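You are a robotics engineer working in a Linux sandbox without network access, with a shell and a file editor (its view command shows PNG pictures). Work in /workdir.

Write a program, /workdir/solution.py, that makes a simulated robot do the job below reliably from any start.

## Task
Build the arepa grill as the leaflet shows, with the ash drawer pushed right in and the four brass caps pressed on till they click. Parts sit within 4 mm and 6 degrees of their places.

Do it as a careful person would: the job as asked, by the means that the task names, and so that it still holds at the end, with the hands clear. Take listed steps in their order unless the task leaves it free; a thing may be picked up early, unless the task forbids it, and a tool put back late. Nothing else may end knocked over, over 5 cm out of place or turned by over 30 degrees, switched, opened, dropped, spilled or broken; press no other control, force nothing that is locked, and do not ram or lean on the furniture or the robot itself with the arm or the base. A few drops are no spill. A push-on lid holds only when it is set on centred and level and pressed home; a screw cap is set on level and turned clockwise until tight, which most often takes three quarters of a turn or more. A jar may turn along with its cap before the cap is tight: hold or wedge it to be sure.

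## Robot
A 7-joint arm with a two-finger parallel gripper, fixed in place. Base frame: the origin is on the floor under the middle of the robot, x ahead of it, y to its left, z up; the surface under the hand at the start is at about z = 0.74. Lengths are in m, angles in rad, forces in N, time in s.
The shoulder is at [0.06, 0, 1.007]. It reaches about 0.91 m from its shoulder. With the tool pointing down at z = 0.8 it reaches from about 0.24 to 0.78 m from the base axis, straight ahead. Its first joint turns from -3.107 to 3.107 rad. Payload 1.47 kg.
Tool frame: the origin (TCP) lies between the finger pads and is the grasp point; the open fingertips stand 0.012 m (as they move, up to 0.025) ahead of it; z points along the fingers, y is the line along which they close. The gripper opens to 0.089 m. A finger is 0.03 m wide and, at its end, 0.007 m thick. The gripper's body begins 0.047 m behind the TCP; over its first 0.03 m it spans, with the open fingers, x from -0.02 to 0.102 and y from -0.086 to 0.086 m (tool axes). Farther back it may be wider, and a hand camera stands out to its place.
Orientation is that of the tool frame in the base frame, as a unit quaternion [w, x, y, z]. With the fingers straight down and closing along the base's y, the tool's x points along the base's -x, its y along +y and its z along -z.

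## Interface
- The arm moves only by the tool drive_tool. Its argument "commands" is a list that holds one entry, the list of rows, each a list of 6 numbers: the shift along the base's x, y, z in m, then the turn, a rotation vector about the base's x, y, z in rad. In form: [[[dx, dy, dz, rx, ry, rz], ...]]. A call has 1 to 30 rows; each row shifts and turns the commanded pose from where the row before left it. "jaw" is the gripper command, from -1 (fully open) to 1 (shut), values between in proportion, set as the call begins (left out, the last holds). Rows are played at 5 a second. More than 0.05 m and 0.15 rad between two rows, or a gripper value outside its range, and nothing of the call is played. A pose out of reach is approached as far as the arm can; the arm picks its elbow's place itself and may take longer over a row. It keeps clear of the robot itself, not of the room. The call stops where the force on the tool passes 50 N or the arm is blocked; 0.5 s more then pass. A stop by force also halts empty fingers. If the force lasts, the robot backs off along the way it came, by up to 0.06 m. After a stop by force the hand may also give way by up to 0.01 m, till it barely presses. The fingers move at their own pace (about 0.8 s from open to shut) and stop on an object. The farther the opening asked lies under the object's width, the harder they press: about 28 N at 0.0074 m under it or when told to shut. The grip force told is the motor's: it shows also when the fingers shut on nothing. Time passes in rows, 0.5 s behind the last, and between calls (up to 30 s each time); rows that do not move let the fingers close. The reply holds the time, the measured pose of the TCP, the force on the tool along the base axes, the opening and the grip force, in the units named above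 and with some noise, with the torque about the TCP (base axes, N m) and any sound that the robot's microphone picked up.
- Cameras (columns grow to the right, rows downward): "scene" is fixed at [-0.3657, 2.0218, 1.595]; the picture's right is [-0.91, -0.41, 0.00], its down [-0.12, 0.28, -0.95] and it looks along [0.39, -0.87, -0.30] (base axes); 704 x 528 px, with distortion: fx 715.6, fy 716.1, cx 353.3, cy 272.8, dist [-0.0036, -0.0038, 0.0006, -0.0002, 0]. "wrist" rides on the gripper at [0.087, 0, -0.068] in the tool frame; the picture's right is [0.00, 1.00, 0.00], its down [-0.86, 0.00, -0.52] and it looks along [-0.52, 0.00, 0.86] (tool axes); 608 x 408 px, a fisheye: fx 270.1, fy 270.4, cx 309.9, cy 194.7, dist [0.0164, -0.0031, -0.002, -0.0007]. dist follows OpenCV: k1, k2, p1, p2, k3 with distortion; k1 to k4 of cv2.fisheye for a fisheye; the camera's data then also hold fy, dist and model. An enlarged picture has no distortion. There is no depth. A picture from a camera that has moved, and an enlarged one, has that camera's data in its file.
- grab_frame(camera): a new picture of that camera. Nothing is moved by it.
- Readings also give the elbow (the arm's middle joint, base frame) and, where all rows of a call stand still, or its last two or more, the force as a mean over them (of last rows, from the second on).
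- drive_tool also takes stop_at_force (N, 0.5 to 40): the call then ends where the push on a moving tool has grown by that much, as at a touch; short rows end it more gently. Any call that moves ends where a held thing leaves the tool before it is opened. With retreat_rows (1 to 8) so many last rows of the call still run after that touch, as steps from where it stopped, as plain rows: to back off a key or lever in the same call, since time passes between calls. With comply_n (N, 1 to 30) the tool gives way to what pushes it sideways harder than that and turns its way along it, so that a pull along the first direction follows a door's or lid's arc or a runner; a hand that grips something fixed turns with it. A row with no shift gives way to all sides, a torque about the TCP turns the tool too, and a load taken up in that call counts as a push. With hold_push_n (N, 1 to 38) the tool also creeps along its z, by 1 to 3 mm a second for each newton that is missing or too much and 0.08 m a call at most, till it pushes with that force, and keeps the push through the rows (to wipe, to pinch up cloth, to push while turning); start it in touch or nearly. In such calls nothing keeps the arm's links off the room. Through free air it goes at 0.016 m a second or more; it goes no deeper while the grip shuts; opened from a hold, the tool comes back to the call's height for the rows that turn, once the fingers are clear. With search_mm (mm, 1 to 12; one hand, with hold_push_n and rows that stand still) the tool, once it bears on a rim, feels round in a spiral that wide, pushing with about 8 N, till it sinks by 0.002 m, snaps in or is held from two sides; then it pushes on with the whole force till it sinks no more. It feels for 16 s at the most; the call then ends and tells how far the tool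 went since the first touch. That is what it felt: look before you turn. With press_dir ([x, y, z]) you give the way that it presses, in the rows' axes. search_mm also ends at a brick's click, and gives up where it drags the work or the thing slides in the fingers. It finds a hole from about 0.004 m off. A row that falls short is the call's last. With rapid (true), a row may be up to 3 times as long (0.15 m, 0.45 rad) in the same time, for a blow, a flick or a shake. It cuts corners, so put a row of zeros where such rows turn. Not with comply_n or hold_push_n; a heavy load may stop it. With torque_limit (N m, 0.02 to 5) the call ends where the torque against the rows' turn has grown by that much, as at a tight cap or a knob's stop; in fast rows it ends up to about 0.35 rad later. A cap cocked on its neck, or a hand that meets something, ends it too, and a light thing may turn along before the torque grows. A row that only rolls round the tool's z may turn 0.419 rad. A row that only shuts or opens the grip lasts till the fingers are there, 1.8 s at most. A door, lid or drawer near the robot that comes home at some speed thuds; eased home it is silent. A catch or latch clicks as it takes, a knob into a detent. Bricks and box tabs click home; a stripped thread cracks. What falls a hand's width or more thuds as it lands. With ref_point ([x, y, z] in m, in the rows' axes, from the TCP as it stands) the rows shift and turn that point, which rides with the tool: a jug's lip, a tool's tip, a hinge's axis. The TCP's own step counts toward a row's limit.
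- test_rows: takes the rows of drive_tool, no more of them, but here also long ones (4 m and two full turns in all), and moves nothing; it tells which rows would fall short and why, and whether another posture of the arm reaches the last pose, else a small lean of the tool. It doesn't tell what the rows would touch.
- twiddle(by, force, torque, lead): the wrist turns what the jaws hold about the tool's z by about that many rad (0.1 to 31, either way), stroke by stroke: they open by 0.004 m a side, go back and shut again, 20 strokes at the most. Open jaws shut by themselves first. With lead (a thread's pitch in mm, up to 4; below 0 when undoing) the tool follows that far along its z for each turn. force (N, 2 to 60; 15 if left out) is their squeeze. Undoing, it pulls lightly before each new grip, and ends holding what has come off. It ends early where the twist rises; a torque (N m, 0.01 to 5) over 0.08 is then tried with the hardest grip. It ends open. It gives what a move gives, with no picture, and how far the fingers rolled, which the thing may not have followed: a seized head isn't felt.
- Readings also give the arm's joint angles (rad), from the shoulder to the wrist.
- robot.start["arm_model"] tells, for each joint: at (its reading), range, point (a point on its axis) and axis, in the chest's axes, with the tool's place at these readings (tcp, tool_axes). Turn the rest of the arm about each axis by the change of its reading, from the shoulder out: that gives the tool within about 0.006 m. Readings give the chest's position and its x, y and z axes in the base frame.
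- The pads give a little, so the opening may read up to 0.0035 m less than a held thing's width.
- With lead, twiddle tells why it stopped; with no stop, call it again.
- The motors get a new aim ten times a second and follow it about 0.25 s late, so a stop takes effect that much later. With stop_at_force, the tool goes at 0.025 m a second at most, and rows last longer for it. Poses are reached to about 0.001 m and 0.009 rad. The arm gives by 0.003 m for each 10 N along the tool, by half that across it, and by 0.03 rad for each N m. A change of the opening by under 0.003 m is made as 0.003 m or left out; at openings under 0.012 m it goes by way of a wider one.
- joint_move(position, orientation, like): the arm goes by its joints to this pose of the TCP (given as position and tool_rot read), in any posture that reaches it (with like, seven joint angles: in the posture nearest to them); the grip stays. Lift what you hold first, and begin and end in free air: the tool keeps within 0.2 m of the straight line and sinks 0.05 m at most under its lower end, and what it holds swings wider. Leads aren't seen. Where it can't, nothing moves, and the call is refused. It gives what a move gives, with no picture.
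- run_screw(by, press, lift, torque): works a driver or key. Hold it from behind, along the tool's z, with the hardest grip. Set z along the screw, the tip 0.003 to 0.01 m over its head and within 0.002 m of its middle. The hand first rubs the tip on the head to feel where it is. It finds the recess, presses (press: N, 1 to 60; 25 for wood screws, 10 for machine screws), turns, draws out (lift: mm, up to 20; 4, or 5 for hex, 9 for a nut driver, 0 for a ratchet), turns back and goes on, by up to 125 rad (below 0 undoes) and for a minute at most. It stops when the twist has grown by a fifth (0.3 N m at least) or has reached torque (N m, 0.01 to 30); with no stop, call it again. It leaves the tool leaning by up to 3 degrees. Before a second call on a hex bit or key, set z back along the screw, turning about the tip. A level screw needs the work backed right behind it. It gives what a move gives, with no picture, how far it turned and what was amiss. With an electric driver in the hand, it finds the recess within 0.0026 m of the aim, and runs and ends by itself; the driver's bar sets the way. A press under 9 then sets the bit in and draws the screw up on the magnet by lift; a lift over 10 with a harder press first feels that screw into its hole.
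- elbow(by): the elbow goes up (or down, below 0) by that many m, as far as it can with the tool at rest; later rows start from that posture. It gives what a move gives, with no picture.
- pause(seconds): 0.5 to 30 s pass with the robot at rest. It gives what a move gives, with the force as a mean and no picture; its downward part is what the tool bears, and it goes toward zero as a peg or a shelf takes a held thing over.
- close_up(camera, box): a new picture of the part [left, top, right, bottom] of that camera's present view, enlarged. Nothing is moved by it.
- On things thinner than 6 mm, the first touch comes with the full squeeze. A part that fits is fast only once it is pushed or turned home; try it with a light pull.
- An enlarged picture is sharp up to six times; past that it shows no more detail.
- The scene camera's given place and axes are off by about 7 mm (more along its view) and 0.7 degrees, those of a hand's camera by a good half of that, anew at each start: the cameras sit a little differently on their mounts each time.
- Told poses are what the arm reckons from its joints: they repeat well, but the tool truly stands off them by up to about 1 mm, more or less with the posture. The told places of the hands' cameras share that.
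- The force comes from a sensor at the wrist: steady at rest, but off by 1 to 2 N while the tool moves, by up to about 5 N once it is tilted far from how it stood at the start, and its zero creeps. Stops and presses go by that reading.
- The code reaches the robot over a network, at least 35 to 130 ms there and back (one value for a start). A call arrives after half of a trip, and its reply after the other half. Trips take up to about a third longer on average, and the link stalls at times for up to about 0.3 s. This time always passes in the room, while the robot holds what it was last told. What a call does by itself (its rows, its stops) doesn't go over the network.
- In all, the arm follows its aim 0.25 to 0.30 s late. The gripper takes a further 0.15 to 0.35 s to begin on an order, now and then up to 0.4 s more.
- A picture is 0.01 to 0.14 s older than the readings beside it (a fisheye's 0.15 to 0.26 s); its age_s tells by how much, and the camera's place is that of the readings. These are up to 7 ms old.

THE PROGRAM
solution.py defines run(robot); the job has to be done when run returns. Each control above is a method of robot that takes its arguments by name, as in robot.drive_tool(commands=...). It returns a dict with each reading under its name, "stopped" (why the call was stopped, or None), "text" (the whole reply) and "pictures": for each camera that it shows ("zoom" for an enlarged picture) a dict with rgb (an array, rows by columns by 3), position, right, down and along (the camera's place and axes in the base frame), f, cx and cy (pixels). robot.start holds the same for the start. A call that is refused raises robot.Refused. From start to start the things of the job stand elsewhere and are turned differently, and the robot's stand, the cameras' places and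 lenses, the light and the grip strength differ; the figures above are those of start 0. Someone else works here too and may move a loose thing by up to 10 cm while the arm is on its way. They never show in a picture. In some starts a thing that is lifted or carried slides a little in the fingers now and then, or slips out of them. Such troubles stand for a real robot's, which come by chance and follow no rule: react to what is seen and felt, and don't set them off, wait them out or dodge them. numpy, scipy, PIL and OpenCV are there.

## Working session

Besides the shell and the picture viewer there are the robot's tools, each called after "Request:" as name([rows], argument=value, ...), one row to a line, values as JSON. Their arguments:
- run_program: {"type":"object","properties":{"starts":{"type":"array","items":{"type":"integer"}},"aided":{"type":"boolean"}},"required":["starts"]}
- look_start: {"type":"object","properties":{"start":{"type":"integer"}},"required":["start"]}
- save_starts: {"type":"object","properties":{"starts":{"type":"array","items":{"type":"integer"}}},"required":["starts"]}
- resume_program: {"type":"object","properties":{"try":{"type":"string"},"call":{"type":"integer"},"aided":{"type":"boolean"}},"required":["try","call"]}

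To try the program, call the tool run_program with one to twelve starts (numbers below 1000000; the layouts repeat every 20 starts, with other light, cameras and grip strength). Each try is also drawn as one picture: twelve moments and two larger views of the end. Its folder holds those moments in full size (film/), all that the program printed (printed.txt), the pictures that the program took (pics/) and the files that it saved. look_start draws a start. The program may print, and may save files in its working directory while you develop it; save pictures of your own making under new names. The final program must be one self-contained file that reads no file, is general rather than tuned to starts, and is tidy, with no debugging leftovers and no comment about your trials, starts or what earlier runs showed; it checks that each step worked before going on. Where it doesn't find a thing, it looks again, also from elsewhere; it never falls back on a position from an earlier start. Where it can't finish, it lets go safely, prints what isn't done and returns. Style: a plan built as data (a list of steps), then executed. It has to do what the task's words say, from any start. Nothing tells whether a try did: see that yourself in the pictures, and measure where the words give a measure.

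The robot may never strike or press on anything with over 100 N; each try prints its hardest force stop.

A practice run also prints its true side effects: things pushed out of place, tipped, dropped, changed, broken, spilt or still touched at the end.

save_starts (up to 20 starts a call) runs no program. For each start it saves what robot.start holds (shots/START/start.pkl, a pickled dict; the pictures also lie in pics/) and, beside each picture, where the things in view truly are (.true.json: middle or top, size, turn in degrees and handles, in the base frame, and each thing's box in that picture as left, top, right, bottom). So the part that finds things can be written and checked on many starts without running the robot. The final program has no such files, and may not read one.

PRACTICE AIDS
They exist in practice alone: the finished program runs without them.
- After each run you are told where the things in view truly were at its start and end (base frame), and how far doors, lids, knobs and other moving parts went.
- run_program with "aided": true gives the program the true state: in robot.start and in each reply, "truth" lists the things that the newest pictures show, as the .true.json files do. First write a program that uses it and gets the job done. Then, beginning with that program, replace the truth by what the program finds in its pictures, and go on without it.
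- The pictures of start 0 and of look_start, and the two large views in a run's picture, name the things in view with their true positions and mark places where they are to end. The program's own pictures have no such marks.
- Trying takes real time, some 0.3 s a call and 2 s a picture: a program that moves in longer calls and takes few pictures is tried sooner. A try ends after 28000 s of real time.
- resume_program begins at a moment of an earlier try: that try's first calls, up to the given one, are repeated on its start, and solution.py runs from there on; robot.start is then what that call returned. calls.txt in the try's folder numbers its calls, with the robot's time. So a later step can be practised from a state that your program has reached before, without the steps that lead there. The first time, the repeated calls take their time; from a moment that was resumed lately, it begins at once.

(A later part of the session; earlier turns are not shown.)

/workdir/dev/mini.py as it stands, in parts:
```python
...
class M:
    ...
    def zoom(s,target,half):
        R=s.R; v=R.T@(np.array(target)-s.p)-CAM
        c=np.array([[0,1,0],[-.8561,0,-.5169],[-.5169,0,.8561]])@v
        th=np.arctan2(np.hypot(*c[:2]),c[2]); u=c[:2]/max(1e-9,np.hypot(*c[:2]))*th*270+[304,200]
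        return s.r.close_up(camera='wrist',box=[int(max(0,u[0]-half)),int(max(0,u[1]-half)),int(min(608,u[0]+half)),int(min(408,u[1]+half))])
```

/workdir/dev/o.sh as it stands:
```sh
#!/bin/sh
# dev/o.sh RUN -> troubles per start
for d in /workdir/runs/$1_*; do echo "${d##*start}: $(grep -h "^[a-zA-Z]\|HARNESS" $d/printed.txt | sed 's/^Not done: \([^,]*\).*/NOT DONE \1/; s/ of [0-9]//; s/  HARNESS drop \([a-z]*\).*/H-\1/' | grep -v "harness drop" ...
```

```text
                                                                                                                                                                                                                                                                                                                                                                                                                                                                                                                                                                                                                                                                                                                                                                                                                                                                                                                                                                                                                                                                                                                                                                                                                                                                                                                                                                                                                                                                                                                                                                                                                                                                                                                                                                                                                                                                                                                                                                                                          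                                                                                                                                                                                                                                                                                                                                                                                                                                                                                                                                                      END c445 t904 cpu55 real1088 rss430

start 181: the program ran to its end; ended at 1177 s after 590 calls; force stops 0; side effects: none; picture: runs/028_start181/film.png
truly, at the start (base frame, m): grill base middle [0.617, -0.081, 0.757], turned 103.0 degrees; grooved corner post middle [0.485, 0.29, 0.813], turned -90.0 degrees; grooved corner post middle [0.485, 0.236, 0.813], turned -90.0 degrees; grooved corner post middle [0.485, 0.182, 0.813], turned -90.0 degrees; grooved corner post middle [0.485, 0.128, 0.813], turned -90.0 degrees; notched side panel middle [0.739, 0.215, 0.797], turned -90.0 degrees; ledged end panel middle [0.634, 0.215, 0.797], turned -90.0 degrees; notched side panel middle [0.689, 0.215, 0.797], turned -90.0 degrees; ledged end panel middle [0.581, 0.215, 0.797], turned -90.0 degrees; ash drawer middle [0.747, -0.527, 0.749], turned 50.0 degrees; charcoal grate middle [0.691, -0.304, 0.762], turned 0.0 degrees; grill bar middle [0.449, -0.468, 0.765], turned 0.0 degrees; grill bar middle [0.477, -0.468, 0.765], turned 0.0 degrees; grill bar middle [0.503, -0.468, 0.765], turned 0.0 degrees; grill bar middle [0.531, -0.468, 0.765], turned 0.0 degrees; grill bar middle [0.559, -0.468, 0.765], turned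 0.0 degrees
truly, at the end (base frame, m): grill base middle [0.58, -0.092, 0.757], turned -39.0 degrees; grooved corner post middle [0.618, -0.213, 0.815], turned -129.0 degrees; grooved corner post middle [0.455, -0.081, 0.815], turned -129.0 degrees; grooved corner post middle [0.706, -0.104, 0.815], turned -129.0 degrees; grooved corner post middle [0.543, 0.028, 0.815], turned -129.0 degrees; notched side panel middle [0.537, -0.147, 0.821], turned 141.0 degrees; ledged end panel middle [0.662, -0.158, 0.821], turned -129.0 degrees; notched side panel middle [0.626, -0.038, 0.821], turned 141.0 degrees; ledged end panel middle [0.499, -0.026, 0.821], turned -129.0 degrees; ash drawer middle [0.57, -0.105, 0.761], turned -39.0 degrees; charcoal grate middle [0.581, -0.093, 0.828], turned 141.0 degrees; grill bar middle [0.523, -0.046, 0.863], turned 141.0 degrees; grill bar middle [0.547, -0.065, 0.863], turned 141.0 degrees; grill bar middle [0.57, -0.083, 0.863], turned 141.0 degrees; grill bar middle [0.593, -0.102, 0.863], turned 141.0 degrees; grill bar middle [0.616, -0.121, 0.863], turned 141.0 degrees
                                                                                                                                                                                                                                                                                                                                                                                                                                                                                                                                                                                                                                                                                                                                                                                                                                                                                                                                                                                                                                                                                                                                                                                                                                                                                                                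                                                                                                                                                                                                                                                                                                                                                                                                                                                                                                                                                                                                                                                                                                                                                                                                                                                                                                                                                                                                                                                                                                                                                                                                                                               END c590 t1177 cpu75 real1338 rss435

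start 182: the program ran to its end; ended at 1112 s after 548 calls; force stops 0; side effects: none; picture: runs/028_start182/film.png
truly, at the start (base frame, m): grill base middle [0.606, -0.088, 0.757], turned 91.0 degrees; grooved corner post middle [0.385, 0.29, 0.813], turned -90.0 degrees; grooved corner post middle [0.385, 0.236, 0.813], turned -90.0 degrees; grooved corner post middle [0.385, 0.182, 0.813], turned -90.0 degrees; grooved corner post middle [0.385, 0.128, 0.813], turned -90.0 degrees; notched side panel middle [0.639, 0.215, 0.797], turned -90.0 degrees; ledged end panel middle [0.534, 0.215, 0.797], turned -90.0 degrees; notched side panel middle [0.589, 0.215, 0.797], turned -90.0 degrees; ledged end panel middle [0.481, 0.215, 0.797], turned -90.0 degrees; ash drawer middle [0.67, -0.539, 0.749], turned -152.0 degrees; charcoal grate middle [0.584, -0.309, 0.762], turned 1.0 degrees; grill bar middle [0.349, -0.468, 0.765], turned 0.0 degrees; grill bar middle [0.377, -0.468, 0.765], turned 0.0 degrees; grill bar middle [0.403, -0.468, 0.765], turned 0.0 degrees; grill bar middle [0.431, -0.468, 0.765], turned 0.0 degrees; grill bar middle [0.459, -0.468, 0.765], turned 0.0 degrees
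truly, at the end (base frame, m): grill base middle [0.567, -0.077, 0.757], turned -74.0 degrees; grooved corner post middle [0.528, -0.198, 0.816], turned -74.0 degrees; grooved corner post middle [0.47, 0.005, 0.816], turned -74.0 degrees; grooved corner post middle [0.663, -0.159, 0.816], turned -74.0 degrees; grooved corner post middle [0.605, 0.043, 0.816], turned -74.0 degrees; notched side panel middle [0.499, -0.097, 0.821], turned 106.0 degrees; ledged end panel middle [0.595, -0.179, 0.821], turned -164.0 degrees; notched side panel middle [0.635, -0.058, 0.821], turned 106.0 degrees; ledged end panel middle [0.538, 0.024, 0.821], turned -164.0 degrees; ash drawer middle [0.551, -0.082, 0.761], turned -74.0 degrees; charcoal grate middle [0.568, -0.077, 0.828], turned 106.0 degrees; grill bar middle [0.547, -0.005, 0.863], turned 106.0 degrees; grill bar middle [0.555, -0.034, 0.863], turned 106.0 degrees; grill bar middle [0.563, -0.063, 0.863], turned 106.0 degrees; grill bar middle [0.572, -0.092, 0.863], turned 106.0 degrees; grill bar middle [0.58, -0.12, 0.863], turned 106.0 degrees
                                                                                                                                                                                                                                                                                                                                                                                                                                                                                                                                                                                                                                                                                                                                                                                                                                                                                                                                                                                                                                                                                                                                                                                                                                                                                                                                   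                                                                                                                                                                                                                                                                                                                                                                                                                                                                                                                                                                                                                                                                                                                                                                                                                                                                                                                                                                                                                                                                                                                                                                                                                            END c548 t1112 cpu77 real1268 rss483

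start 183: the program ran to its end; ended at 1135 s after 556 calls; force stops 0; side effects: none; picture: runs/028_start183/film.png
truly, at the start (base frame, m): grill base middle [0.566, -0.021, 0.757], turned -153.0 degrees; grooved corner post middle [0.435, 0.34, 0.813], turned -90.0 degrees; grooved corner post middle [0.435, 0.286, 0.813], turned -90.0 degrees; grooved corner post middle [0.435, 0.232, 0.813], turned -90.0 degrees; grooved corner post middle [0.435, 0.178, 0.813], turned -90.0 degrees; notched side panel middle [0.689, 0.265, 0.797], turned -90.0 degrees; ledged end panel middle [0.584, 0.265, 0.797], turned -90.0 degrees; notched side panel middle [0.639, 0.265, 0.797], turned -90.0 degrees; ledged end panel middle [0.531, 0.265, 0.797], turned -90.0 degrees; ash drawer middle [0.804, -0.43, 0.749], turned -100.0 degrees; charcoal grate middle [0.637, -0.248, 0.762], turned -8.0 degrees; grill bar middle [0.399, -0.418, 0.765], turned 0.0 degrees; grill bar middle [0.427, -0.418, 0.765], turned 0.0 degrees; grill bar middle [0.453, -0.418, 0.765], turned 0.0 degrees; grill bar middle [0.481, -0.418, 0.765], turned 0.0 degrees; grill bar middle [0.509, -0.418, 0.765], turned 0.0 degrees
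truly, at the end (base frame, m): grill base middle [0.566, -0.047, 0.757], turned -71.0 degrees; grooved corner post middle [0.534, -0.169, 0.815], turned -71.0 degrees; grooved corner post middle [0.467, 0.03, 0.815], turned -71.0 degrees; grooved corner post middle [0.667, -0.124, 0.816], turned -71.0 degrees; grooved corner post middle [0.599, 0.075, 0.815], turned -71.0 degrees; notched side panel middle [0.5, -0.07, 0.821], turned 109.0 degrees; ledged end panel middle [0.601, -0.146, 0.821], turned -161.0 degrees; notched side panel middle [0.633, -0.025, 0.821], turned 109.0 degrees; ledged end panel middle [0.533, 0.053, 0.821], turned -161.0 degrees; ash drawer middle [0.551, -0.052, 0.761], turned -71.0 degrees; charcoal grate middle [0.568, -0.047, 0.828], turned 109.0 degrees; grill bar middle [0.544, 0.024, 0.863], turned 109.0 degrees; grill bar middle [0.554, -0.004, 0.863], turned 109.0 degrees; grill bar middle [0.563, -0.033, 0.863], turned 109.0 degrees; grill bar middle [0.573, -0.061, 0.863], turned 109.0 degrees; grill bar middle [0.583, -0.09, 0.863], turned 109.0 degrees
                                                                                                                                                                                                                                                                                                                                                                                                                                                                                                                                                                                                                                                                                                                                                                                                                                                                                                                                                                                                                                                                                                                                                                                                                                                                                                                                      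                                                                                                                                                                                                                                                                                                                                                                                                                                                                                                                                                                                                                                                                                                                                                                                                                                                                                                                                                                                                                                                                                                                                                                                                                         END c556 t1135 cpu88 real1330 rss502
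```

```bash
cd /workdir && dev/o.sh 028 | cut -c1-260 | head -100
```

```text
172:  unfolds 2
173: post 4: the arm was stopped on its way;drawer 1: a pose is out of reach; unfolds 7
174:  unfolds 4
175: drawer 1: the arm was stopped on its way;bar 2: the fingers met something;bar 4: the arm was stopped on its way;bar 4: the fingers met something; unfolds 4
176:  unfolds 3
177: drawer 1: the fingers did not close on the part; unfolds 6
178:  unfolds 4
179:  unfolds 5
180:  unfolds 4
181:  unfolds 6
182:  unfolds 4
183: grate 1: the arm was stopped on its way; unfolds 4
```

View /workdir/runs/028_start176/film.png

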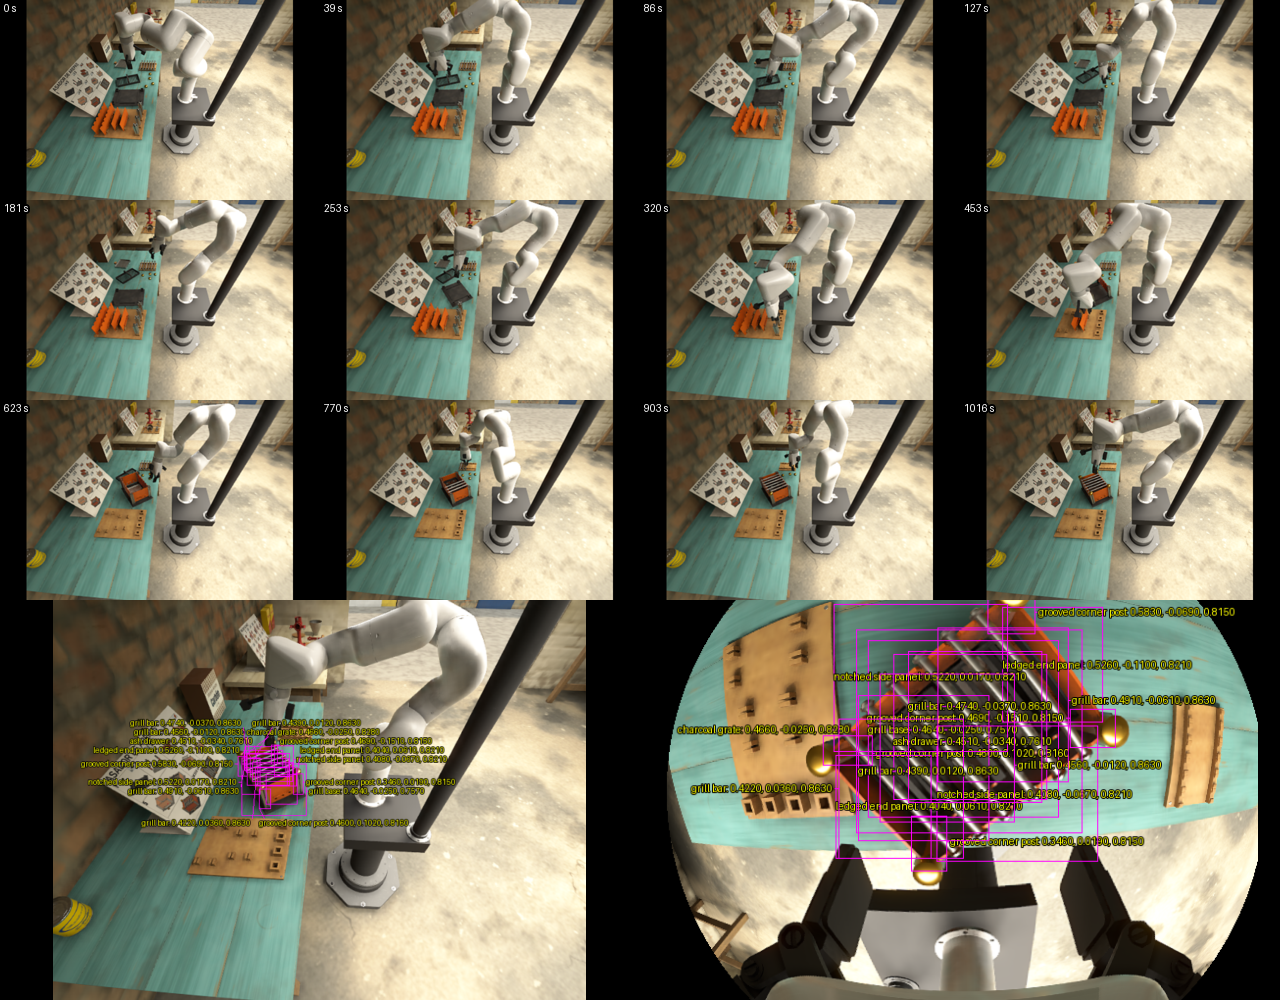

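```bash
cd /workdir && cat dev/o.sh dev/q.sh dev/p.sh; echo; dev/p.sh 028_start173 'post 4' 30 200 2>/dev/null | head -60; grep -n "stopped\|thud" runs/028_start17[357]/printed.txt runs/028_start183/printed.txt | cut -c1-260 | head -40
```

```text
#!/bin/sh
# dev/o.sh RUN -> troubles per start
for d in /workdir/runs/$1_*; do echo "${d##*start}: $(grep -h "^[a-zA-Z]\|HARNESS" $d/printed.txt | sed 's/^Not done: \([^,]*\).*/NOT DONE \1/; s/ of [0-9]//; s/  HARNESS drop \([a-z]*\).*/H-\1/' | grep -v "harness drop" | uniq -c | sed 's/^ *1 //; s/^ *\([0-9]*\) /\1x /' | tr '\n' ';' | cut -c1-420) unfolds $(grep -c '^  unfold' $d/printed.txt)"; done
#!/bin/sh
# dev/q.sh RUN_START [from line pattern] [n] -> condensed recovery story
f=/workdir/runs/$1*/printed.txt; n=$(grep -n -m1 "${2:-HARNESS}" $f | cut -d: -f1)
tail -n +$n $f | grep -v "SOUND\|^  s[0-9]\|views 3\|^  elbow\|unfold\|harness drop\|vs truth\|^ *END\|^    c[0-9]* t.*touch" | sed 's/  */ /g; s/ cpu[0-9]* real.*//; s/ |.*//; s/HUNT.*\(c[0-9]*\) t.*/H\1/; s/views [0-9]*://; s/\(side\|end\) panel/P/g; s/ stretch.*//; s/ caution.*//; s/\.[0-9]\([] ]\)/\1/g' | head -${3:-40} | tr '\n' ';' | cut -c1-${4:-2600}; echo
#!/bin/sh
# dev/p.sh RUN_START 'from pattern' nlines
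f=/workdir/runs/$1*/printed.txt; n=$(grep -n -m1 "$2" $f | cut -d: -f1); tail -n +$n $f | grep -v SOUND | head -${3:-30} | sed 's/  */ /g; s/ cpu[0-9]* real.*//' | cut -c1-${4:-170}

== post 4 of 4 c234 t442
 take post [534.8 339.4 751.7] cost 0.0 lean 0 w 22 stretch 0.516 roll 36
 s60 c236 post sup 0.95/508 d[0.2 -0.2 0.6][-0.1 0.2 0.0]
 c242 t457 at [582.5 307.9 921.1] F[-0.4 -0.6 -0.6] w0.0 stopped in row 5: the held thing left the tool; the commanded pose is now the measured one 
post 4 of 4: the arm was stopped on its way
 HUNT post c243 t458 from [582 308 880]
 views 3: 0.64 [599 258 21] t90 | 0.58 [599 246 21] t90 | 0.50 [599 256 21] t90
 views 6: 0.74 [599 258 22] t90 | 0.62 [599 246 22] t90 | 0.58 [599 258 22] t90
== post 4 of 4 c256 t488
 shove post c256 caution 1.00
 HUNT post c265 t533 from [599 430 762]
 views 3: 0.59 [598 417 15] t83 | 0.56 [596 405 16] t97 | 0.53 [602 427 11] t90
 views 6: 0.60 [600 416 17] t83 | 0.53 [597 404 18] t97 | 0.47 [599 411 17] t97
 take post [611.1 476.0 748.8] cost 3.6 lean 28 w 22 stretch 0.517 roll -48
 s61 c281 post sup 0.88/258 d[0.5 0.5 -0.1][0.0 -0.0 -0.0]
 s62 c287 post (held) sup 0.82/130 d[-2.0 -0.2 -0.3][0.1 0.3 0.1]
 s63 c287 base sup 0.77/456 d[0.6 -0.2 0.0][0.0 0.0 -0.0]
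 c291 t606 at [548.5 -167.9 830.1] F[-1.2 2.2 0.6] w21.9 touch 
 let go at [103.0 -69.7 15.0] F[-1.2 2.2 0.6] w21.9
 s64 c294 post sup 0.90/221 d[-0.1 -0.3 -0.4][0.0 0.3 -0.1]
== side panel 1 of 2 c294 t610
 take side panel [738.4 264.5 749.7] cost 0.8 lean 25 w 3 stretch 0.624 roll -75
 s65 c298 side panel sup 0.79/156 d[-0.5 -2.2 0.0][-1.4 0.0 0.0]
 s66 c305 side panel (held) sup 0.75/103 d[1.4 -0.6 0.7][0.1 0.2 -0.0]
 s67 c305 base sup 0.84/480 d[-0.3 0.1 0.0][0.0 0.0 -0.1]
 c309 t651 at [649.0 -8.3 866.2] F[-1.0 0.2 -2.1] w2.7 touch 
 let go at [0.7 71.1 33.4] F[-1.0 0.2 -2.1] w2.7
 s68 c313 side panel sup 0.82/145 d[0.0 0.4 0.0][-0.0 0.1 -0.1]
== side panel 2 of 2 c313 t656
 take side panel [788.4 264.5 749.7] cost 2.3 lean 25 w 19 stretch 0.600 roll 23
runs/028_start173/printed.txt:49:    c114 t235 at [738.0 -20.4 771.7] F[-0.2 0.3 1.0] w67.5 stopped in row 4: the held thing left the tool; the commanded pose is now the measured one  
runs/028_start173/printed.txt:50:    c115 t236 at [738.2 -19.3 771.8] F[-1.3 0.3 2.6] w65.9 stopped in row 3: the held thing left the tool; the commanded pose is now the measured one  
runs/028_start173/printed.txt:58:    c134 t267 at [725.4 0.8 771.3] F[1.1 0.8 0.6] w67.5 stopped in row 2: the held thing left the tool; the commanded pose is now the measured one  
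runs/028_start173/printed.txt:59:    c135 t268 at [725.1 0.4 770.8] F[0.1 0.4 0.0] w69.9 stopped in row 2: the held thing left the tool; the commanded pose is now the measured one  
runs/028_start173/printed.txt:67:    c152 t295 at [706.2 20.1 771.9] F[2.1 2.0 1.3] w74.5 stopped in row 2: the held thing left the tool; the commanded pose is now the measured one  
runs/028_start173/printed.txt:68:    c153 t296 at [705.3 20.0 771.4] F[0.4 0.2 -0.3] w67.2 stopped in row 2: the held thing left the tool; the commanded pose is now the measured one  
runs/028_start173/printed.txt:110:    c242 t457 at [582.5 307.9 921.1] F[-0.4 -0.6 -0.6] w0.0 stopped in row 5: the held thing left the tool; the commanded pose is now the measured one  
runs/028_start173/printed.txt:111:post 4 of 4: the arm was stopped on its way
runs/028_start175/printed.txt:139:    c312 t607 at [620.7 -474.2 793.4] F[-0.2 0.3 -0.8] w0.0 stopped in row 9: the held thing left the tool; the commanded pose is now the measured one  
runs/028_start175/printed.txt:140:drawer 1 of 1: the arm was stopped on its way
runs/028_start175/printed.txt:201:    c441 t879 at [579.1 -195.3 830.0] F[-0.2 -0.1 -0.1] w0.0 stopped in row 7: the held thing left the tool; the commanded pose is now the measured one  
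runs/028_start175/printed.txt:202:bar 4 of 6: the arm was stopped on its way
runs/028_start177/printed.txt:42:    c98 t208 at [657.4 -5.5 772.8] F[-0.3 -0.4 0.3] w73.6 stopped in row 4: the held thing left the tool; the commanded pose is now the measured one  
runs/028_start177/printed.txt:48:    c115 t240 at [642.6 -44.6 774.8] F[-0.1 -0.2 1.2] w69.2 stopped in row 3: the held thing left the tool; the commanded pose is now the measured one  
runs/028_start177/printed.txt:49:    c116 t241 at [642.8 -44.7 774.1] F[-0.3 0.1 0.3] w78.8 stopped in row 3: the held thing left the tool; the commanded pose is now the measured one  
runs/028_start183/printed.txt:28:    c64 t143 at [589.2 35.4 771.0] F[1.1 2.4 0.7] w74.8 stopped in row 6: the held thing left the tool; the commanded pose is now the measured one  
runs/028_start183/printed.txt:29:    c65 t144 at [589.0 34.9 769.7] F[-0.5 -0.6 0.8] w72.8 stopped in row 4: the held thing left the tool; the commanded pose is now the measured one  
runs/028_start183/printed.txt:39:    c86 t181 at [604.0 -58.4 771.5] F[-3.4 0.6 2.3] w66.0 stopped in row 1: the held thing left the tool; the commanded pose is now the measured one  
runs/028_start183/printed.txt:48:    c107 t220 at [618.9 -45.3 770.6] F[-0.3 -0.1 -0.6] w70.4 stopped in row 7: the held thing left the tool; the commanded pose is now the measured one  
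runs/028_start183/printed.txt:63:    c140 t282 at [627.6 -22.9 771.1] F[-0.7 0.9 -0.2] w70.4 stopped in row 4: the held thing left the tool; the commanded pose is now the measured one  
runs/028_start183/printed.txt:171:    c355 t720 at [662.4 -234.6 941.4] F[-0.7 -0.1 0.2] w0.0 stopped in row 6: the held thing left the tool; the commanded pose is now the measured one  
runs/028_start183/printed.txt:172:grate 1 of 1: the arm was stopped on its way
```

```bash
cd /workdir && ls runs/028_start172/film | head -20; ls runs/028_start172/pics | tail -4; ls runs/028_start172 | head -30; cat mont.py
```

```text
00_0s.png
01_39s.png
02_73s.png
03_116s.png
04_168s.png
05_242s.png
06_300s.png
07_423s.png
08_585s.png
09_767s.png
10_855s.png
11_977s.png
547_zoom.json
547_zoom.png
555_zoom.json
555_zoom.png
calls.txt
film
film.png
pics
printed.txt
s001.pkl
s002.pkl
s003.pkl
s004.pkl
s005.pkl
s006.pkl
s007.pkl
s008.pkl
s009.pkl
s010.pkl
s011.pkl
s012.pkl
s013.pkl
s014.pkl
s015.pkl
s016.pkl
s017.pkl
s018.pkl
s019.pkl
s020.pkl
s021.pkl
s022.pkl
s023.pkl
s024.pkl
s025.pkl
import sys,glob
from PIL import Image, ImageDraw
# usage: mont.py cols size files...
cols=int(sys.argv[1]); sz=int(sys.argv[2]); fs=sys.argv[3:]
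ims=[Image.open(f).convert('RGB') for f in fs]
ims=[i.resize((sz,int(sz*i.height/i.width)),Image.LANCZOS) for i in ims]
h=max(i.height for i in ims); rows=(len(ims)+cols-1)//cols
o=Image.new('RGB',(sz*cols,h*rows))
for k,(i,f) in enumerate(zip(ims,fs)):
    i=i.point(lambda v:int(255*(v/255)**0.7))
    ImageDraw.Draw(i).text((3,3),f.split('/')[-1],fill=(255,255,0)); o.paste(i,((k%cols)*sz,(k//cols)*h))
o.save('pics/m.png')
```

```bash
cd /workdir && cat > dev/ends.py <<'E'
# dev/ends.py RUN -> pics/m.png: last wrist picture of every start of a run
import sys,glob,os
from PIL import Image, ImageDraw
ds=sorted(glob.glob(f'/workdir/runs/{sys.argv[1]}_*'))
W,H=500,336
o=Image.new('RGB',(W*3,H*((len(ds)+2)//3)))
for k,d in enumerate(ds):
    fs=sorted(glob.glob(d+'/pics/*wrist.png'),key=lambda f:int(os.path.basename(f).split('_')[0]))
    i=Image.open(fs[-1]).convert('RGB').resize((W,H),Image.LANCZOS) if fs else Image.open(d+'/film.png').crop((640,600,1280,1000)).resize((W,H))
    ImageDraw.Draw(i).text((3,3),d.split('start')[-1]+' '+(os.path.basename(fs[-1]) if fs else ''),fill=(255,255,0)); o.paste(i,((k%3)*W,(k//3)*H))
o.save('/workdir/pics/m.png')
E
python dev/ends.py 028; ls runs/028_start172/pics | wc -l;  ls runs/028_start172/pics | tail -12; tail -12 runs/028_start172/calls.txt | cut -c1-200
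```

```text
230
518_zoom.json
518_zoom.png
523_zoom.json
523_zoom.png
531_zoom.json
531_zoom.png
540_zoom.json
540_zoom.png
547_zoom.json
547_zoom.png
555_zoom.json
555_zoom.png
491 957.4 s drive_tool
492 958.8 s drive_tool
493 960.8 s drive_tool
494 960.8 s close_up
495 962.5 s drive_tool
496 964.5 s drive_tool
497 967.5 s drive_tool
498 969.1 s drive_tool
499 971.7 s drive_tool
500 972.9 s drive_tool
501 976.5 s drive_tool
502 976.6 s close_up
```

View /workdir/pics/m.png

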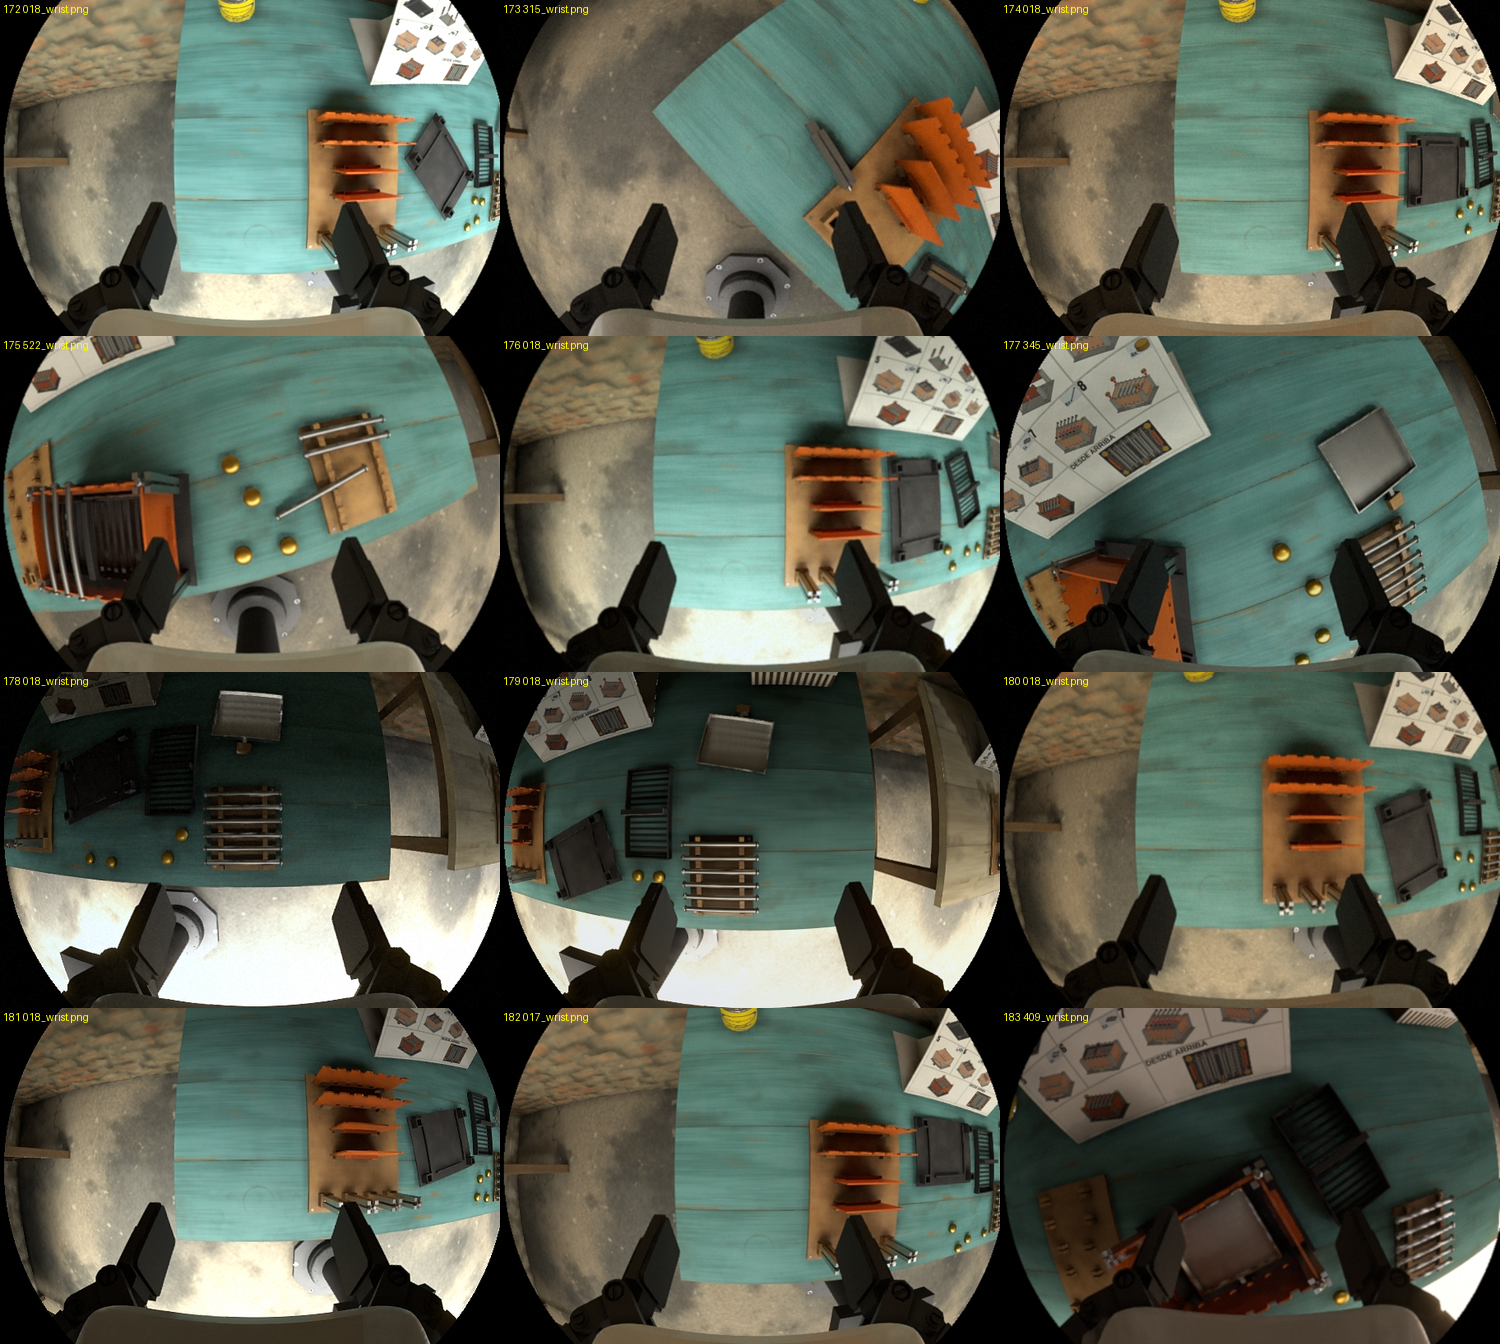

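```bash
cd /workdir && cat > dev/ends.py <<'E'
# dev/ends.py RUN [zoom] -> pics/m.png: end view of every start of a run
import sys,glob,os
from PIL import Image, ImageDraw
ds=sorted(glob.glob(f'/workdir/runs/{sys.argv[1]}_*'))
W,H=400,300
o=Image.new('RGB',(W*4,H*((len(ds)+3)//4)))
for k,d in enumerate(ds):
    if len(sys.argv)>2:
        fs=sorted(glob.glob(d+'/pics/*zoom.png'),key=lambda f:int(os.path.basename(f).split('_')[0])); i=Image.open(fs[-1]).convert('RGB')
    else:
        i=Image.open(sorted(glob.glob(d+'/film/*.png'))[-1]).convert('RGB'); w,h=i.size; i=i.crop((w*.2,h*.2,w*.7,h*.7))
    i=i.resize((W,H),Image.LANCZOS).point(lambda v:int(255*(v/255)**0.7))
    ImageDraw.Draw(i).text((3,3),d.split('start')[-1],fill=(255,255,0)); o.paste(i,((k%4)*W,(k//4)*H))
o.save('/workdir/pics/m.png')
E
python dev/ends.py 028 zoom
```

```text
(no output)
```

View /workdir/pics/m.png

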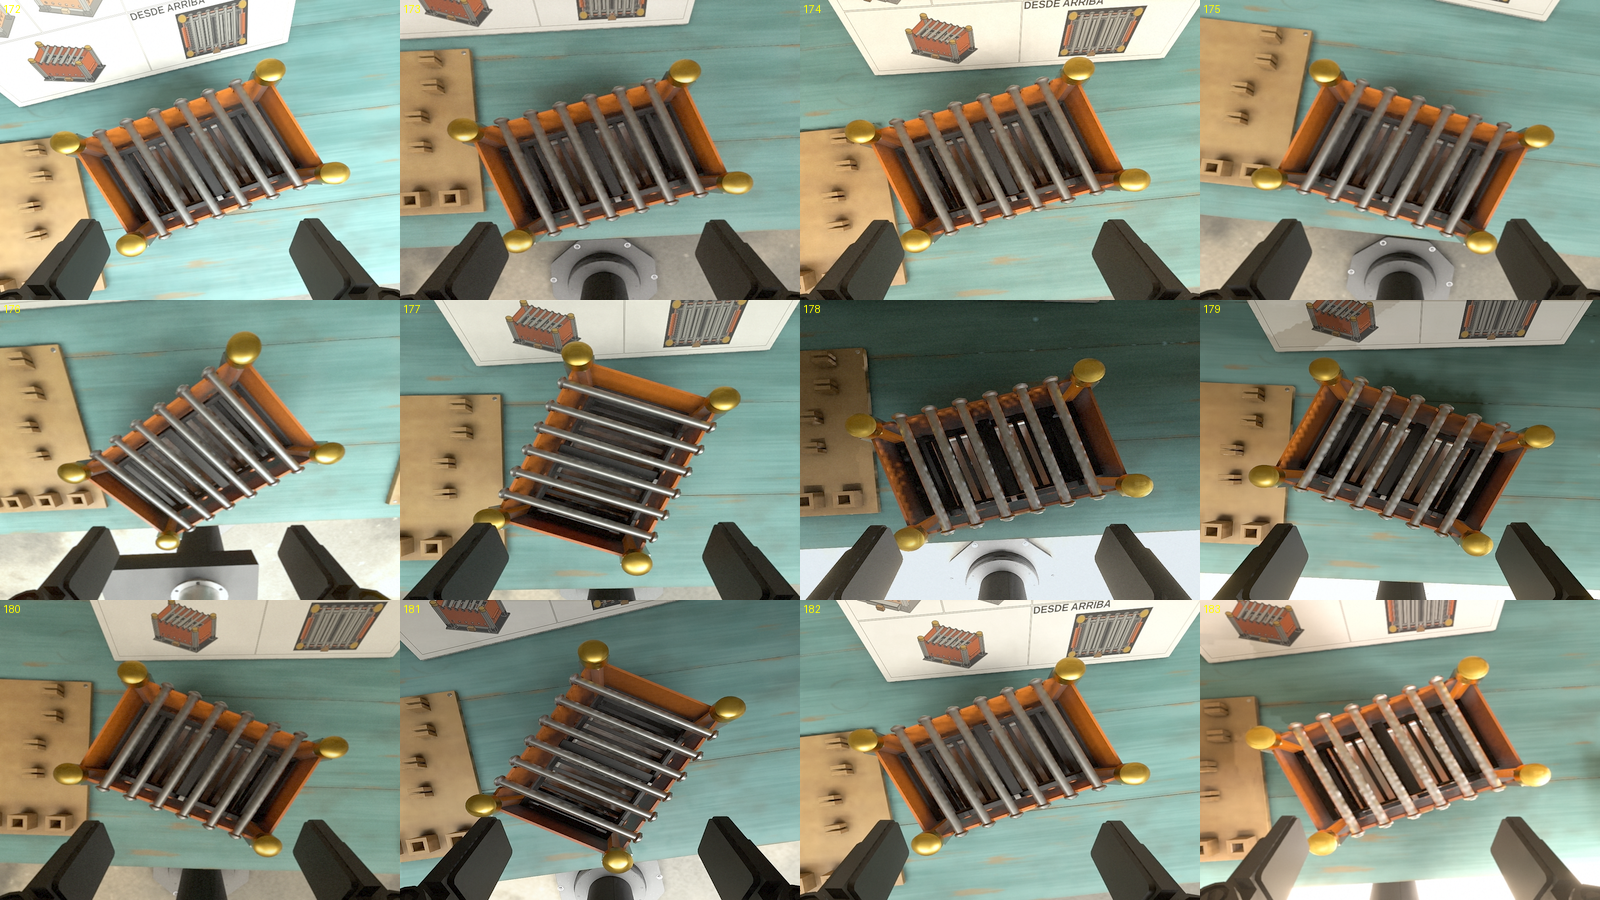

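```bash
cd /workdir && cp -r src /workdir/data/src_028 && cat src/10_geom.py src/20_models.py
```

```text
"""Builds the arepa grill.

The hand camera surveys the bench, and solid models of the kit's parts are fitted to the edges in
its pictures. The steps of the leaflet are listed in PLAN; each is carried out, checked by sight or
by feel, and tried again where the check fails. Poses are 4 x 4 matrices, lengths are in metres,
except in the parts' models, which are written in millimetres.
"""
import itertools
from collections import Counter, namedtuple
from contextlib import suppress
from functools import lru_cache

import cv2
import numpy as np
from scipy import ndimage, optimize, sparse
from scipy.sparse import csgraph
from scipy.spatial import ConvexHull, cKDTree
from scipy.spatial.transform import Rotation

MM = 0.001
DEG = np.pi / 180


# ---------------------------------------------------------------------------------------- poses

def shift(x=0.0, y=0.0, z=0.0):
    pose = np.eye(4)
    pose[:3, 3] = x, y, z
    return pose


def turn(x=0.0, y=0.0, z=0.0):
    pose = np.eye(4)
    pose[:3, :3] = cv2.Rodrigues(np.array([x, y, z], float))[0]
    return pose


def twist(six):
    return shift(*six[:3]) @ turn(*six[3:6])


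def flat(x, y, z, yaw):
    return shift(x, y, z) @ turn(z=yaw)


def inv(pose):
    return np.linalg.inv(pose)


def apply(pose, points):
    return np.asarray(points, float) @ pose[:3, :3].T + pose[:3, 3]


def wrap(angle, period=2 * np.pi):
    return (angle + period / 2) % period - period / 2


def yaw_of(pose):
    return np.arctan2(pose[1, 0], pose[0, 0])


def tilt_of(pose):
    return np.arccos(np.clip(pose[2, 2], -1, 1))


def unit(vectors):
    return vectors / np.maximum(np.linalg.norm(vectors, axis=-1, keepdims=True), 1e-12)


def step_between(start, end):
    """The shift and the turn, along the base's axes, that lead from one pose to another."""
    spin = Rotation.from_matrix(end[:3, :3] @ start[:3, :3].T).as_rotvec()
    return np.r_[end[:3, 3] - start[:3, 3], spin]


def stepped(pose, step):
    moved = turn(*step[3:]) @ pose
    moved[:3, 3] = pose[:3, 3] + step[:3]
    return moved


def apart(one, other):
    """The distance and the angle between two poses."""
    step = step_between(one, other)
    return np.linalg.norm(step[:3]), np.linalg.norm(step[3:])


# --------------------------------------------------------------------------------------- solids

def box(x, y, z):
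    """The corners of a box; each side is a (from, to) pair or a half width."""
    spans = [(-side, side) if np.isscalar(side) else side for side in (x, y, z)]
    return np.array(list(itertools.product(*spans)), float)


def lathe(*rings, sides=24):
    """The corners of a solid that is round about z; each ring is (radius, height)."""
    angles = np.arange(sides) * 2 * np.pi / sides
    return np.array([(r * np.cos(a), r * np.sin(a), z) for r, z in rings for a in angles])


def mirrored(solids, axes):
    for axis in axes:
        solids = solids + [s * np.where(np.arange(3) == "xyz".index(axis), -1, 1) for s in solids]
    return solids


class Shape:
    """A union of convex solids, each given by its corners in millimetres. The edges of the fillers are
    too regular or too shiny to go by in a picture; they only hide what lies behind them."""

    def __init__(self, solids, fillers=()):
        self.solids, self.traced = [solid * MM for solid in (*solids, *fillers)], len(solids)
        self.corners = np.vstack(self.solids)
        planes, edges, sides, creases, plain, self.first_plane = [], [], [], [], [], []
        first_corner = 0
        for number, solid in enumerate(self.solids):
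            hull = ConvexHull(solid)
            same = np.abs(hull.equations[:, None] - hull.equations[None]).max(axis=2) < 1e-6
            kept, face = np.unique(same.argmax(axis=1), return_inverse=True)
            for i, k in itertools.product(range(len(face)), range(3)):
                j = hull.neighbors[i, k]
                if i < j and face[i] != face[j]:
                    edges.append(first_corner + np.delete(hull.simplices[i], k))
                    sides.append((len(planes) + face[i], len(planes) + face[j]))
                    creases.append(hull.equations[i, :3] @ hull.equations[j, :3] < 0.9)
                    plain.append(number < self.traced)
            self.first_plane.append(len(planes))
            planes.extend(hull.equations[kept])
            first_corner += len(solid)
        self.planes, self.edges, self.sides, self.creases, self.plain = map(np.array, (planes, edges, sides, creases, plain))
        self.middle = (self.corners.min(axis=0) + self.corners.max(axis=0)) / 2
        self.radius = np.linalg.norm(self.corners - self.middle, axis=1).max()

    def beside(self, points, margin):
        """Which points lie within a margin of the shape's bounding box."""
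        return (np.abs(points - self.middle) < np.ptp(self.corners, axis=0) / 2 + margin).all(axis=1)

    def distance(self, points):
        """About how far each point lies outside the shape; below zero inside it."""
        heights = points @ self.planes[:, :3].T + self.planes[:, 3]
        return np.maximum.reduceat(heights, self.first_plane, axis=1).min(axis=1)

    @lru_cache(maxsize=64)
    def skin(self, spacing):
        """Points spread over the shape's surface."""
        points = []
        for solid in self.solids:
            for a, b, c in solid[ConvexHull(solid).simplices]:
                n = int(max(np.linalg.norm([b - a, c - b, a - c], axis=1)) / spacing) + 1
                points += [(i * a + j * b + (n - i - j) * c) / n for i in range(n + 1) for j in range(n + 1 - i)]
        points = np.array(points)
        return points[np.unique(np.floor(points / spacing), axis=0, return_index=True)[1]]

    def cast(self, eye, rays):
        """How far each unit ray from the eye runs to the shape, and the normal that it meets."""
        depth, normal = np.full(len(rays), np.inf), np.zeros((len(rays), 3))
        near = np.flatnonzero(np.linalg.norm(np.cross(rays, self.middle - eye), axis=1) < self.radius)
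        if len(near):
            slope = rays[near] @ self.planes[:, :3].T
            slope[np.abs(slope) < 1e-12] = 1e-12
            run = -(self.planes[:, :3] @ eye + self.planes[:, 3]) / slope
            inward = np.where(slope < 0, run, -np.inf)
            enter = np.maximum.reduceat(inward, self.first_plane, axis=1)
            leave = np.minimum.reduceat(np.where(slope > 0, run, np.inf), self.first_plane, axis=1)
            depth[near] = np.where((enter < leave) & (enter > 0), enter, np.inf).min(axis=1)
            normal[near] = self.planes[(inward == depth[near, None]).argmax(axis=1), :3]
        return depth, normal

    def edge_samples(self, eye, spacing, fillers):
        """Places along the outlines and creases that face the eye: edge numbers and fractions."""
        facing = (self.planes[:, :3] @ eye + self.planes[:, 3] > 0)[self.sides]
        chosen = np.flatnonzero(((facing[:, 0] != facing[:, 1]) | (facing.all(axis=1) & self.creases)) & (self.plain | fillers))
        ends = self.corners[self.edges[chosen]]
        counts = np.round(np.linalg.norm(ends[:, 1] - ends[:, 0], axis=1) / spacing + 0.25).astype(int)
        fractions = [(np.arange(n) + 0.5) / max(n, 1) for n in counts]
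        return np.repeat(chosen, counts), np.concatenate(fractions)

# ------------------------------------------------------------------- the kit, in millimetres

SOCKET_X, SOCKET_Y, SOCKET_TOP, PLATE_TOP, STOP_Y, RAIL_X = 105, 70, 34, 12, 65.5, 79.4
TENON, POST_TOP, PEG_TOP = 20, 115, 123
PANEL_TOP, NOTCH_FLOOR, LEDGE_TOP = 94, 84, 32
NOTCHES, CRADLES = [30 * k - 75 for k in range(6)], [28 * k - 70 for k in range(6)]
KNOB_Y, DRAWER_FRONT, DRAWER_BACK, DRAWER_RIM = -68, -45, 79, 16.9
CAP_TOP = 18
RACK_SOCKETS, POST_ROW, RACK_SLOTS = -124, (-81, -27, 27, 81), (-27.5, 26, 79.5, 129.5)


def base_solids():
    wall = np.vstack([box(11, (7, 11), (PLATE_TOP, 32.5)), box(11, (8.4, 11), (32.5, SOCKET_TOP))])
    socket = [apply(flat(SOCKET_X, SOCKET_Y, 0, k * 90 * DEG), wall) for k in range(4)]
    rail = np.vstack([box((RAIL_X - 3.6, RAIL_X + 3.6), (-70, 62), (PLATE_TOP, 20)), box((82, 83), (-87, -70), (PLATE_TOP, 20))])
    stop = box(60, (STOP_Y - 2.5, STOP_Y + 2.5), (PLATE_TOP, 22))
    return [box(124.8, 89.7, (8, PLATE_TOP)), stop, *mirrored([rail], "x"), *mirrored(socket, "xy")]


def post_solids():
    rib = np.vstack([box((2, 11), (2, 11), (TENON, 110)), box((4.2, 11), (4.2, 11), (110, POST_TOP))])
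    peg = lathe((4, POST_TOP), (4, PEG_TOP - 1), (3, PEG_TOP), sides=16)
    return [*mirrored([rib], "xy"), box(4, 4, (TENON, POST_TOP)), box(6.7, 6.7, (0, TENON)), peg]


def sheet_solid(half_length, top):
    return np.vstack([box(half_length - 3, 1.5, (0, 3)), box(half_length, 1.5, (3, top))])


def side_solids():
    feet = np.r_[-99.5, np.add.outer(NOTCHES, [-5.5, 5.5]).ravel(), 99.5].reshape(-1, 2)
    tops = np.r_[-99.5, np.add.outer(NOTCHES, [-7.2, 7.2]).ravel(), 99.5].reshape(-1, 2)
    teeth = [np.vstack([box(tuple(foot), 1.5, (NOTCH_FLOOR, 91.5)), box(tuple(top), 1.5, (91.5, PANEL_TOP))])
             for foot, top in zip(feet, tops)]
    return [sheet_solid(99.5, NOTCH_FLOOR), *teeth]


def drawer_solids():
    length, wall = (DRAWER_FRONT, DRAWER_BACK), (3, DRAWER_RIM)
    walls = [box(74.8, (DRAWER_FRONT + 0.2, DRAWER_FRONT + 2.8), wall), box(74.8, (DRAWER_BACK - 2.8, DRAWER_BACK - 0.2), wall),
             *mirrored([box((72.2, 74.8), (DRAWER_FRONT + 0.2, DRAWER_BACK - 0.2), wall)], "x")]
    knob = np.vstack([box(15 - x, 11 - y, 8.7 - z) for x, y, z in ((0, 3, 3), (3, 0, 3), (3, 3, 0), (1.2, 1.2, 1.2))])
    return [*walls, box(75, length, (0, 3)), knob + (0, KNOB_Y, 10.3), box(4, (-58, DRAWER_FRONT), (7, 13))]


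def grate_solids():
    frame = [*mirrored([box((99, 101.8), 56, (0, 20.5))], "x"), *mirrored([box(101.8, (53, 56), (0, 20.5))], "y")]
    return [*frame, box(5.8, 53, (37.5, 43)), *mirrored([box(5.8, (50, 53), (0, 40))], "y")]


def bar_solids():
    rod = lathe((4.2, -79.9), (5.03, -79.1), (5.03, 79.1), (4.2, 79.9))
    collar = lathe((5, 73.3), (7.5, 75.4), (7.5, 77.2), sides=16)
    return [solid[:, [0, 2, 1]] for solid in (rod, *mirrored([collar], "z"))]


def holder_solids():
    spans = np.r_[-84, np.add.outer(CRADLES, [-5.8, 5.8]).ravel(), 84].reshape(-1, 2)
    return [box(87.5, 67.5, (0, 10)), *mirrored([box(tuple(span), (39.8, 49.6), (10, 26)) for span in spans], "y")]


def rack_fittings():
    sockets = [apply(flat(RACK_SOCKETS, y, 0, k * 90 * DEG), box(14, (8.3, 14), (10, 32.5))) for y in POST_ROW for k in range(4)]
    slots = [block + (x, 5.5, 0) for x, middle in zip(RACK_SLOTS, (45.5, 45.5, 70.5, 70.5))
             for block in mirrored([box((2, 8.5), (middle - 11, middle + 11), (10, 27))], "xy")]
    return sockets + slots


def cap_solids():
    dome = [(19.33 * np.sin(a), 19.33 * np.cos(a) - 1.33) for a in np.linspace(46.4, 6, 4) * DEG]
    return [lathe((14, 0), *dome, sides=20), lathe((4.2, -0.1), (4.2, 1), sides=8)]


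SHAPES = {
    "base": Shape(base_solids()),
    "post": Shape(post_solids()),
    "side panel": Shape(side_solids()),
    "end panel": Shape([sheet_solid(64.5, PANEL_TOP), box(40, 9.3, (LEDGE_TOP - 3, LEDGE_TOP))]),
    "drawer": Shape(drawer_solids()),
    "grate": Shape(grate_solids(), [box((14 * k - 3.1, 14 * k + 3.1), 56, (0, 2.5)) for k in range(-6, 7)]),
    "bar": Shape(bar_solids()),
    "cap": Shape(cap_solids()),
    "rack": Shape([box(154, 115, (0, 10))], rack_fittings()),
    "holder": Shape(holder_solids()),
}


PANELS = ("side panel", "end panel")
TALL_PARTS = ("post", *PANELS)


def part_pose(x, y, z, yaw=0):
    return flat(x * MM, y * MM, z * MM, yaw * DEG)


# Where the parts stand in the rack and lie in the bar holder when the kit is unpacked.
PACKED = {
    "rack": [*(("post", part_pose(RACK_SOCKETS, y, 12)) for y in POST_ROW),
             *((name, part_pose(x, 6, 10, 90)) for name, x in zip(["end panel"] * 2 + ["side panel"] * 2, RACK_SLOTS))],
    "holder": [("bar", part_pose(x, 0, 25)) for x in CRADLES],
}

# The turns, in degrees, after which a thing has about the same outline.
LOOKALIKES = {"base": [0, 180], "rack": [0, 180], "holder": [0, 90]}

FINGER_REACH = ([0, 8, 31, 45, 67, 89], [24.5, 25, 25, 23.5, 19.5, 12])


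def fingertip(opening):
    """How far the fingertips stand ahead of the TCP."""
    return np.interp(opening / MM, *FINGER_REACH) * MM


@lru_cache(maxsize=None)
def finger_shape(opening):
    """The fingers and the front of the gripper's body, in the tool's axes."""
    inner, tip = opening / MM / 2 - 0.3, fingertip(opening) / MM + 0.5
    pad = box(15.5, (inner, inner + 7.6), (tip - 42, tip))
    back = box(9.5, (inner + 6, inner + 14), (tip - 50, tip - 13))
    links = np.vstack([box(16, (inner + 4, inner + 19), (tip - 54, tip - 42)), box(17, (10, 54 + 0.7 * inner), (-55, -44))])
    return Shape(mirrored([pad, back, links], "y") + [box(21, 55, (-77, -47))])


@lru_cache(maxsize=None)
def hand_points(opening):
    """Points on the surface of the hand, and how much room each one needs, in the tool's axes."""
    rear = Shape([np.vstack([box(21, 55, (-77, -47)), lathe((40, -135))]), lathe((46, -230), (40, -135)),
                  box((-58, -36), 17, (-122, -80)), box((72, 106), 15, (-94, -56))])
    points = np.vstack([finger_shape(opening).skin(4 * MM), rear.skin(8 * MM)])
    return points, np.interp(points[:, 2], [-45 * MM, -15 * MM], [5 * MM, 0])


def loaded_shape(name, load):
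    """A thing's shape, with the (name, pose) parts that it carries."""
    solids, fillers = [], []
    for part, pose in [(name, np.eye(4)), *load]:
        traced = 0 if part == "bar" != name else SHAPES[part].traced
        placed = [apply(pose, solid) / MM for solid in SHAPES[part].solids]
        solids, fillers = solids + placed[:traced], fillers + placed[traced:]
    return Shape(solids, fillers)
```

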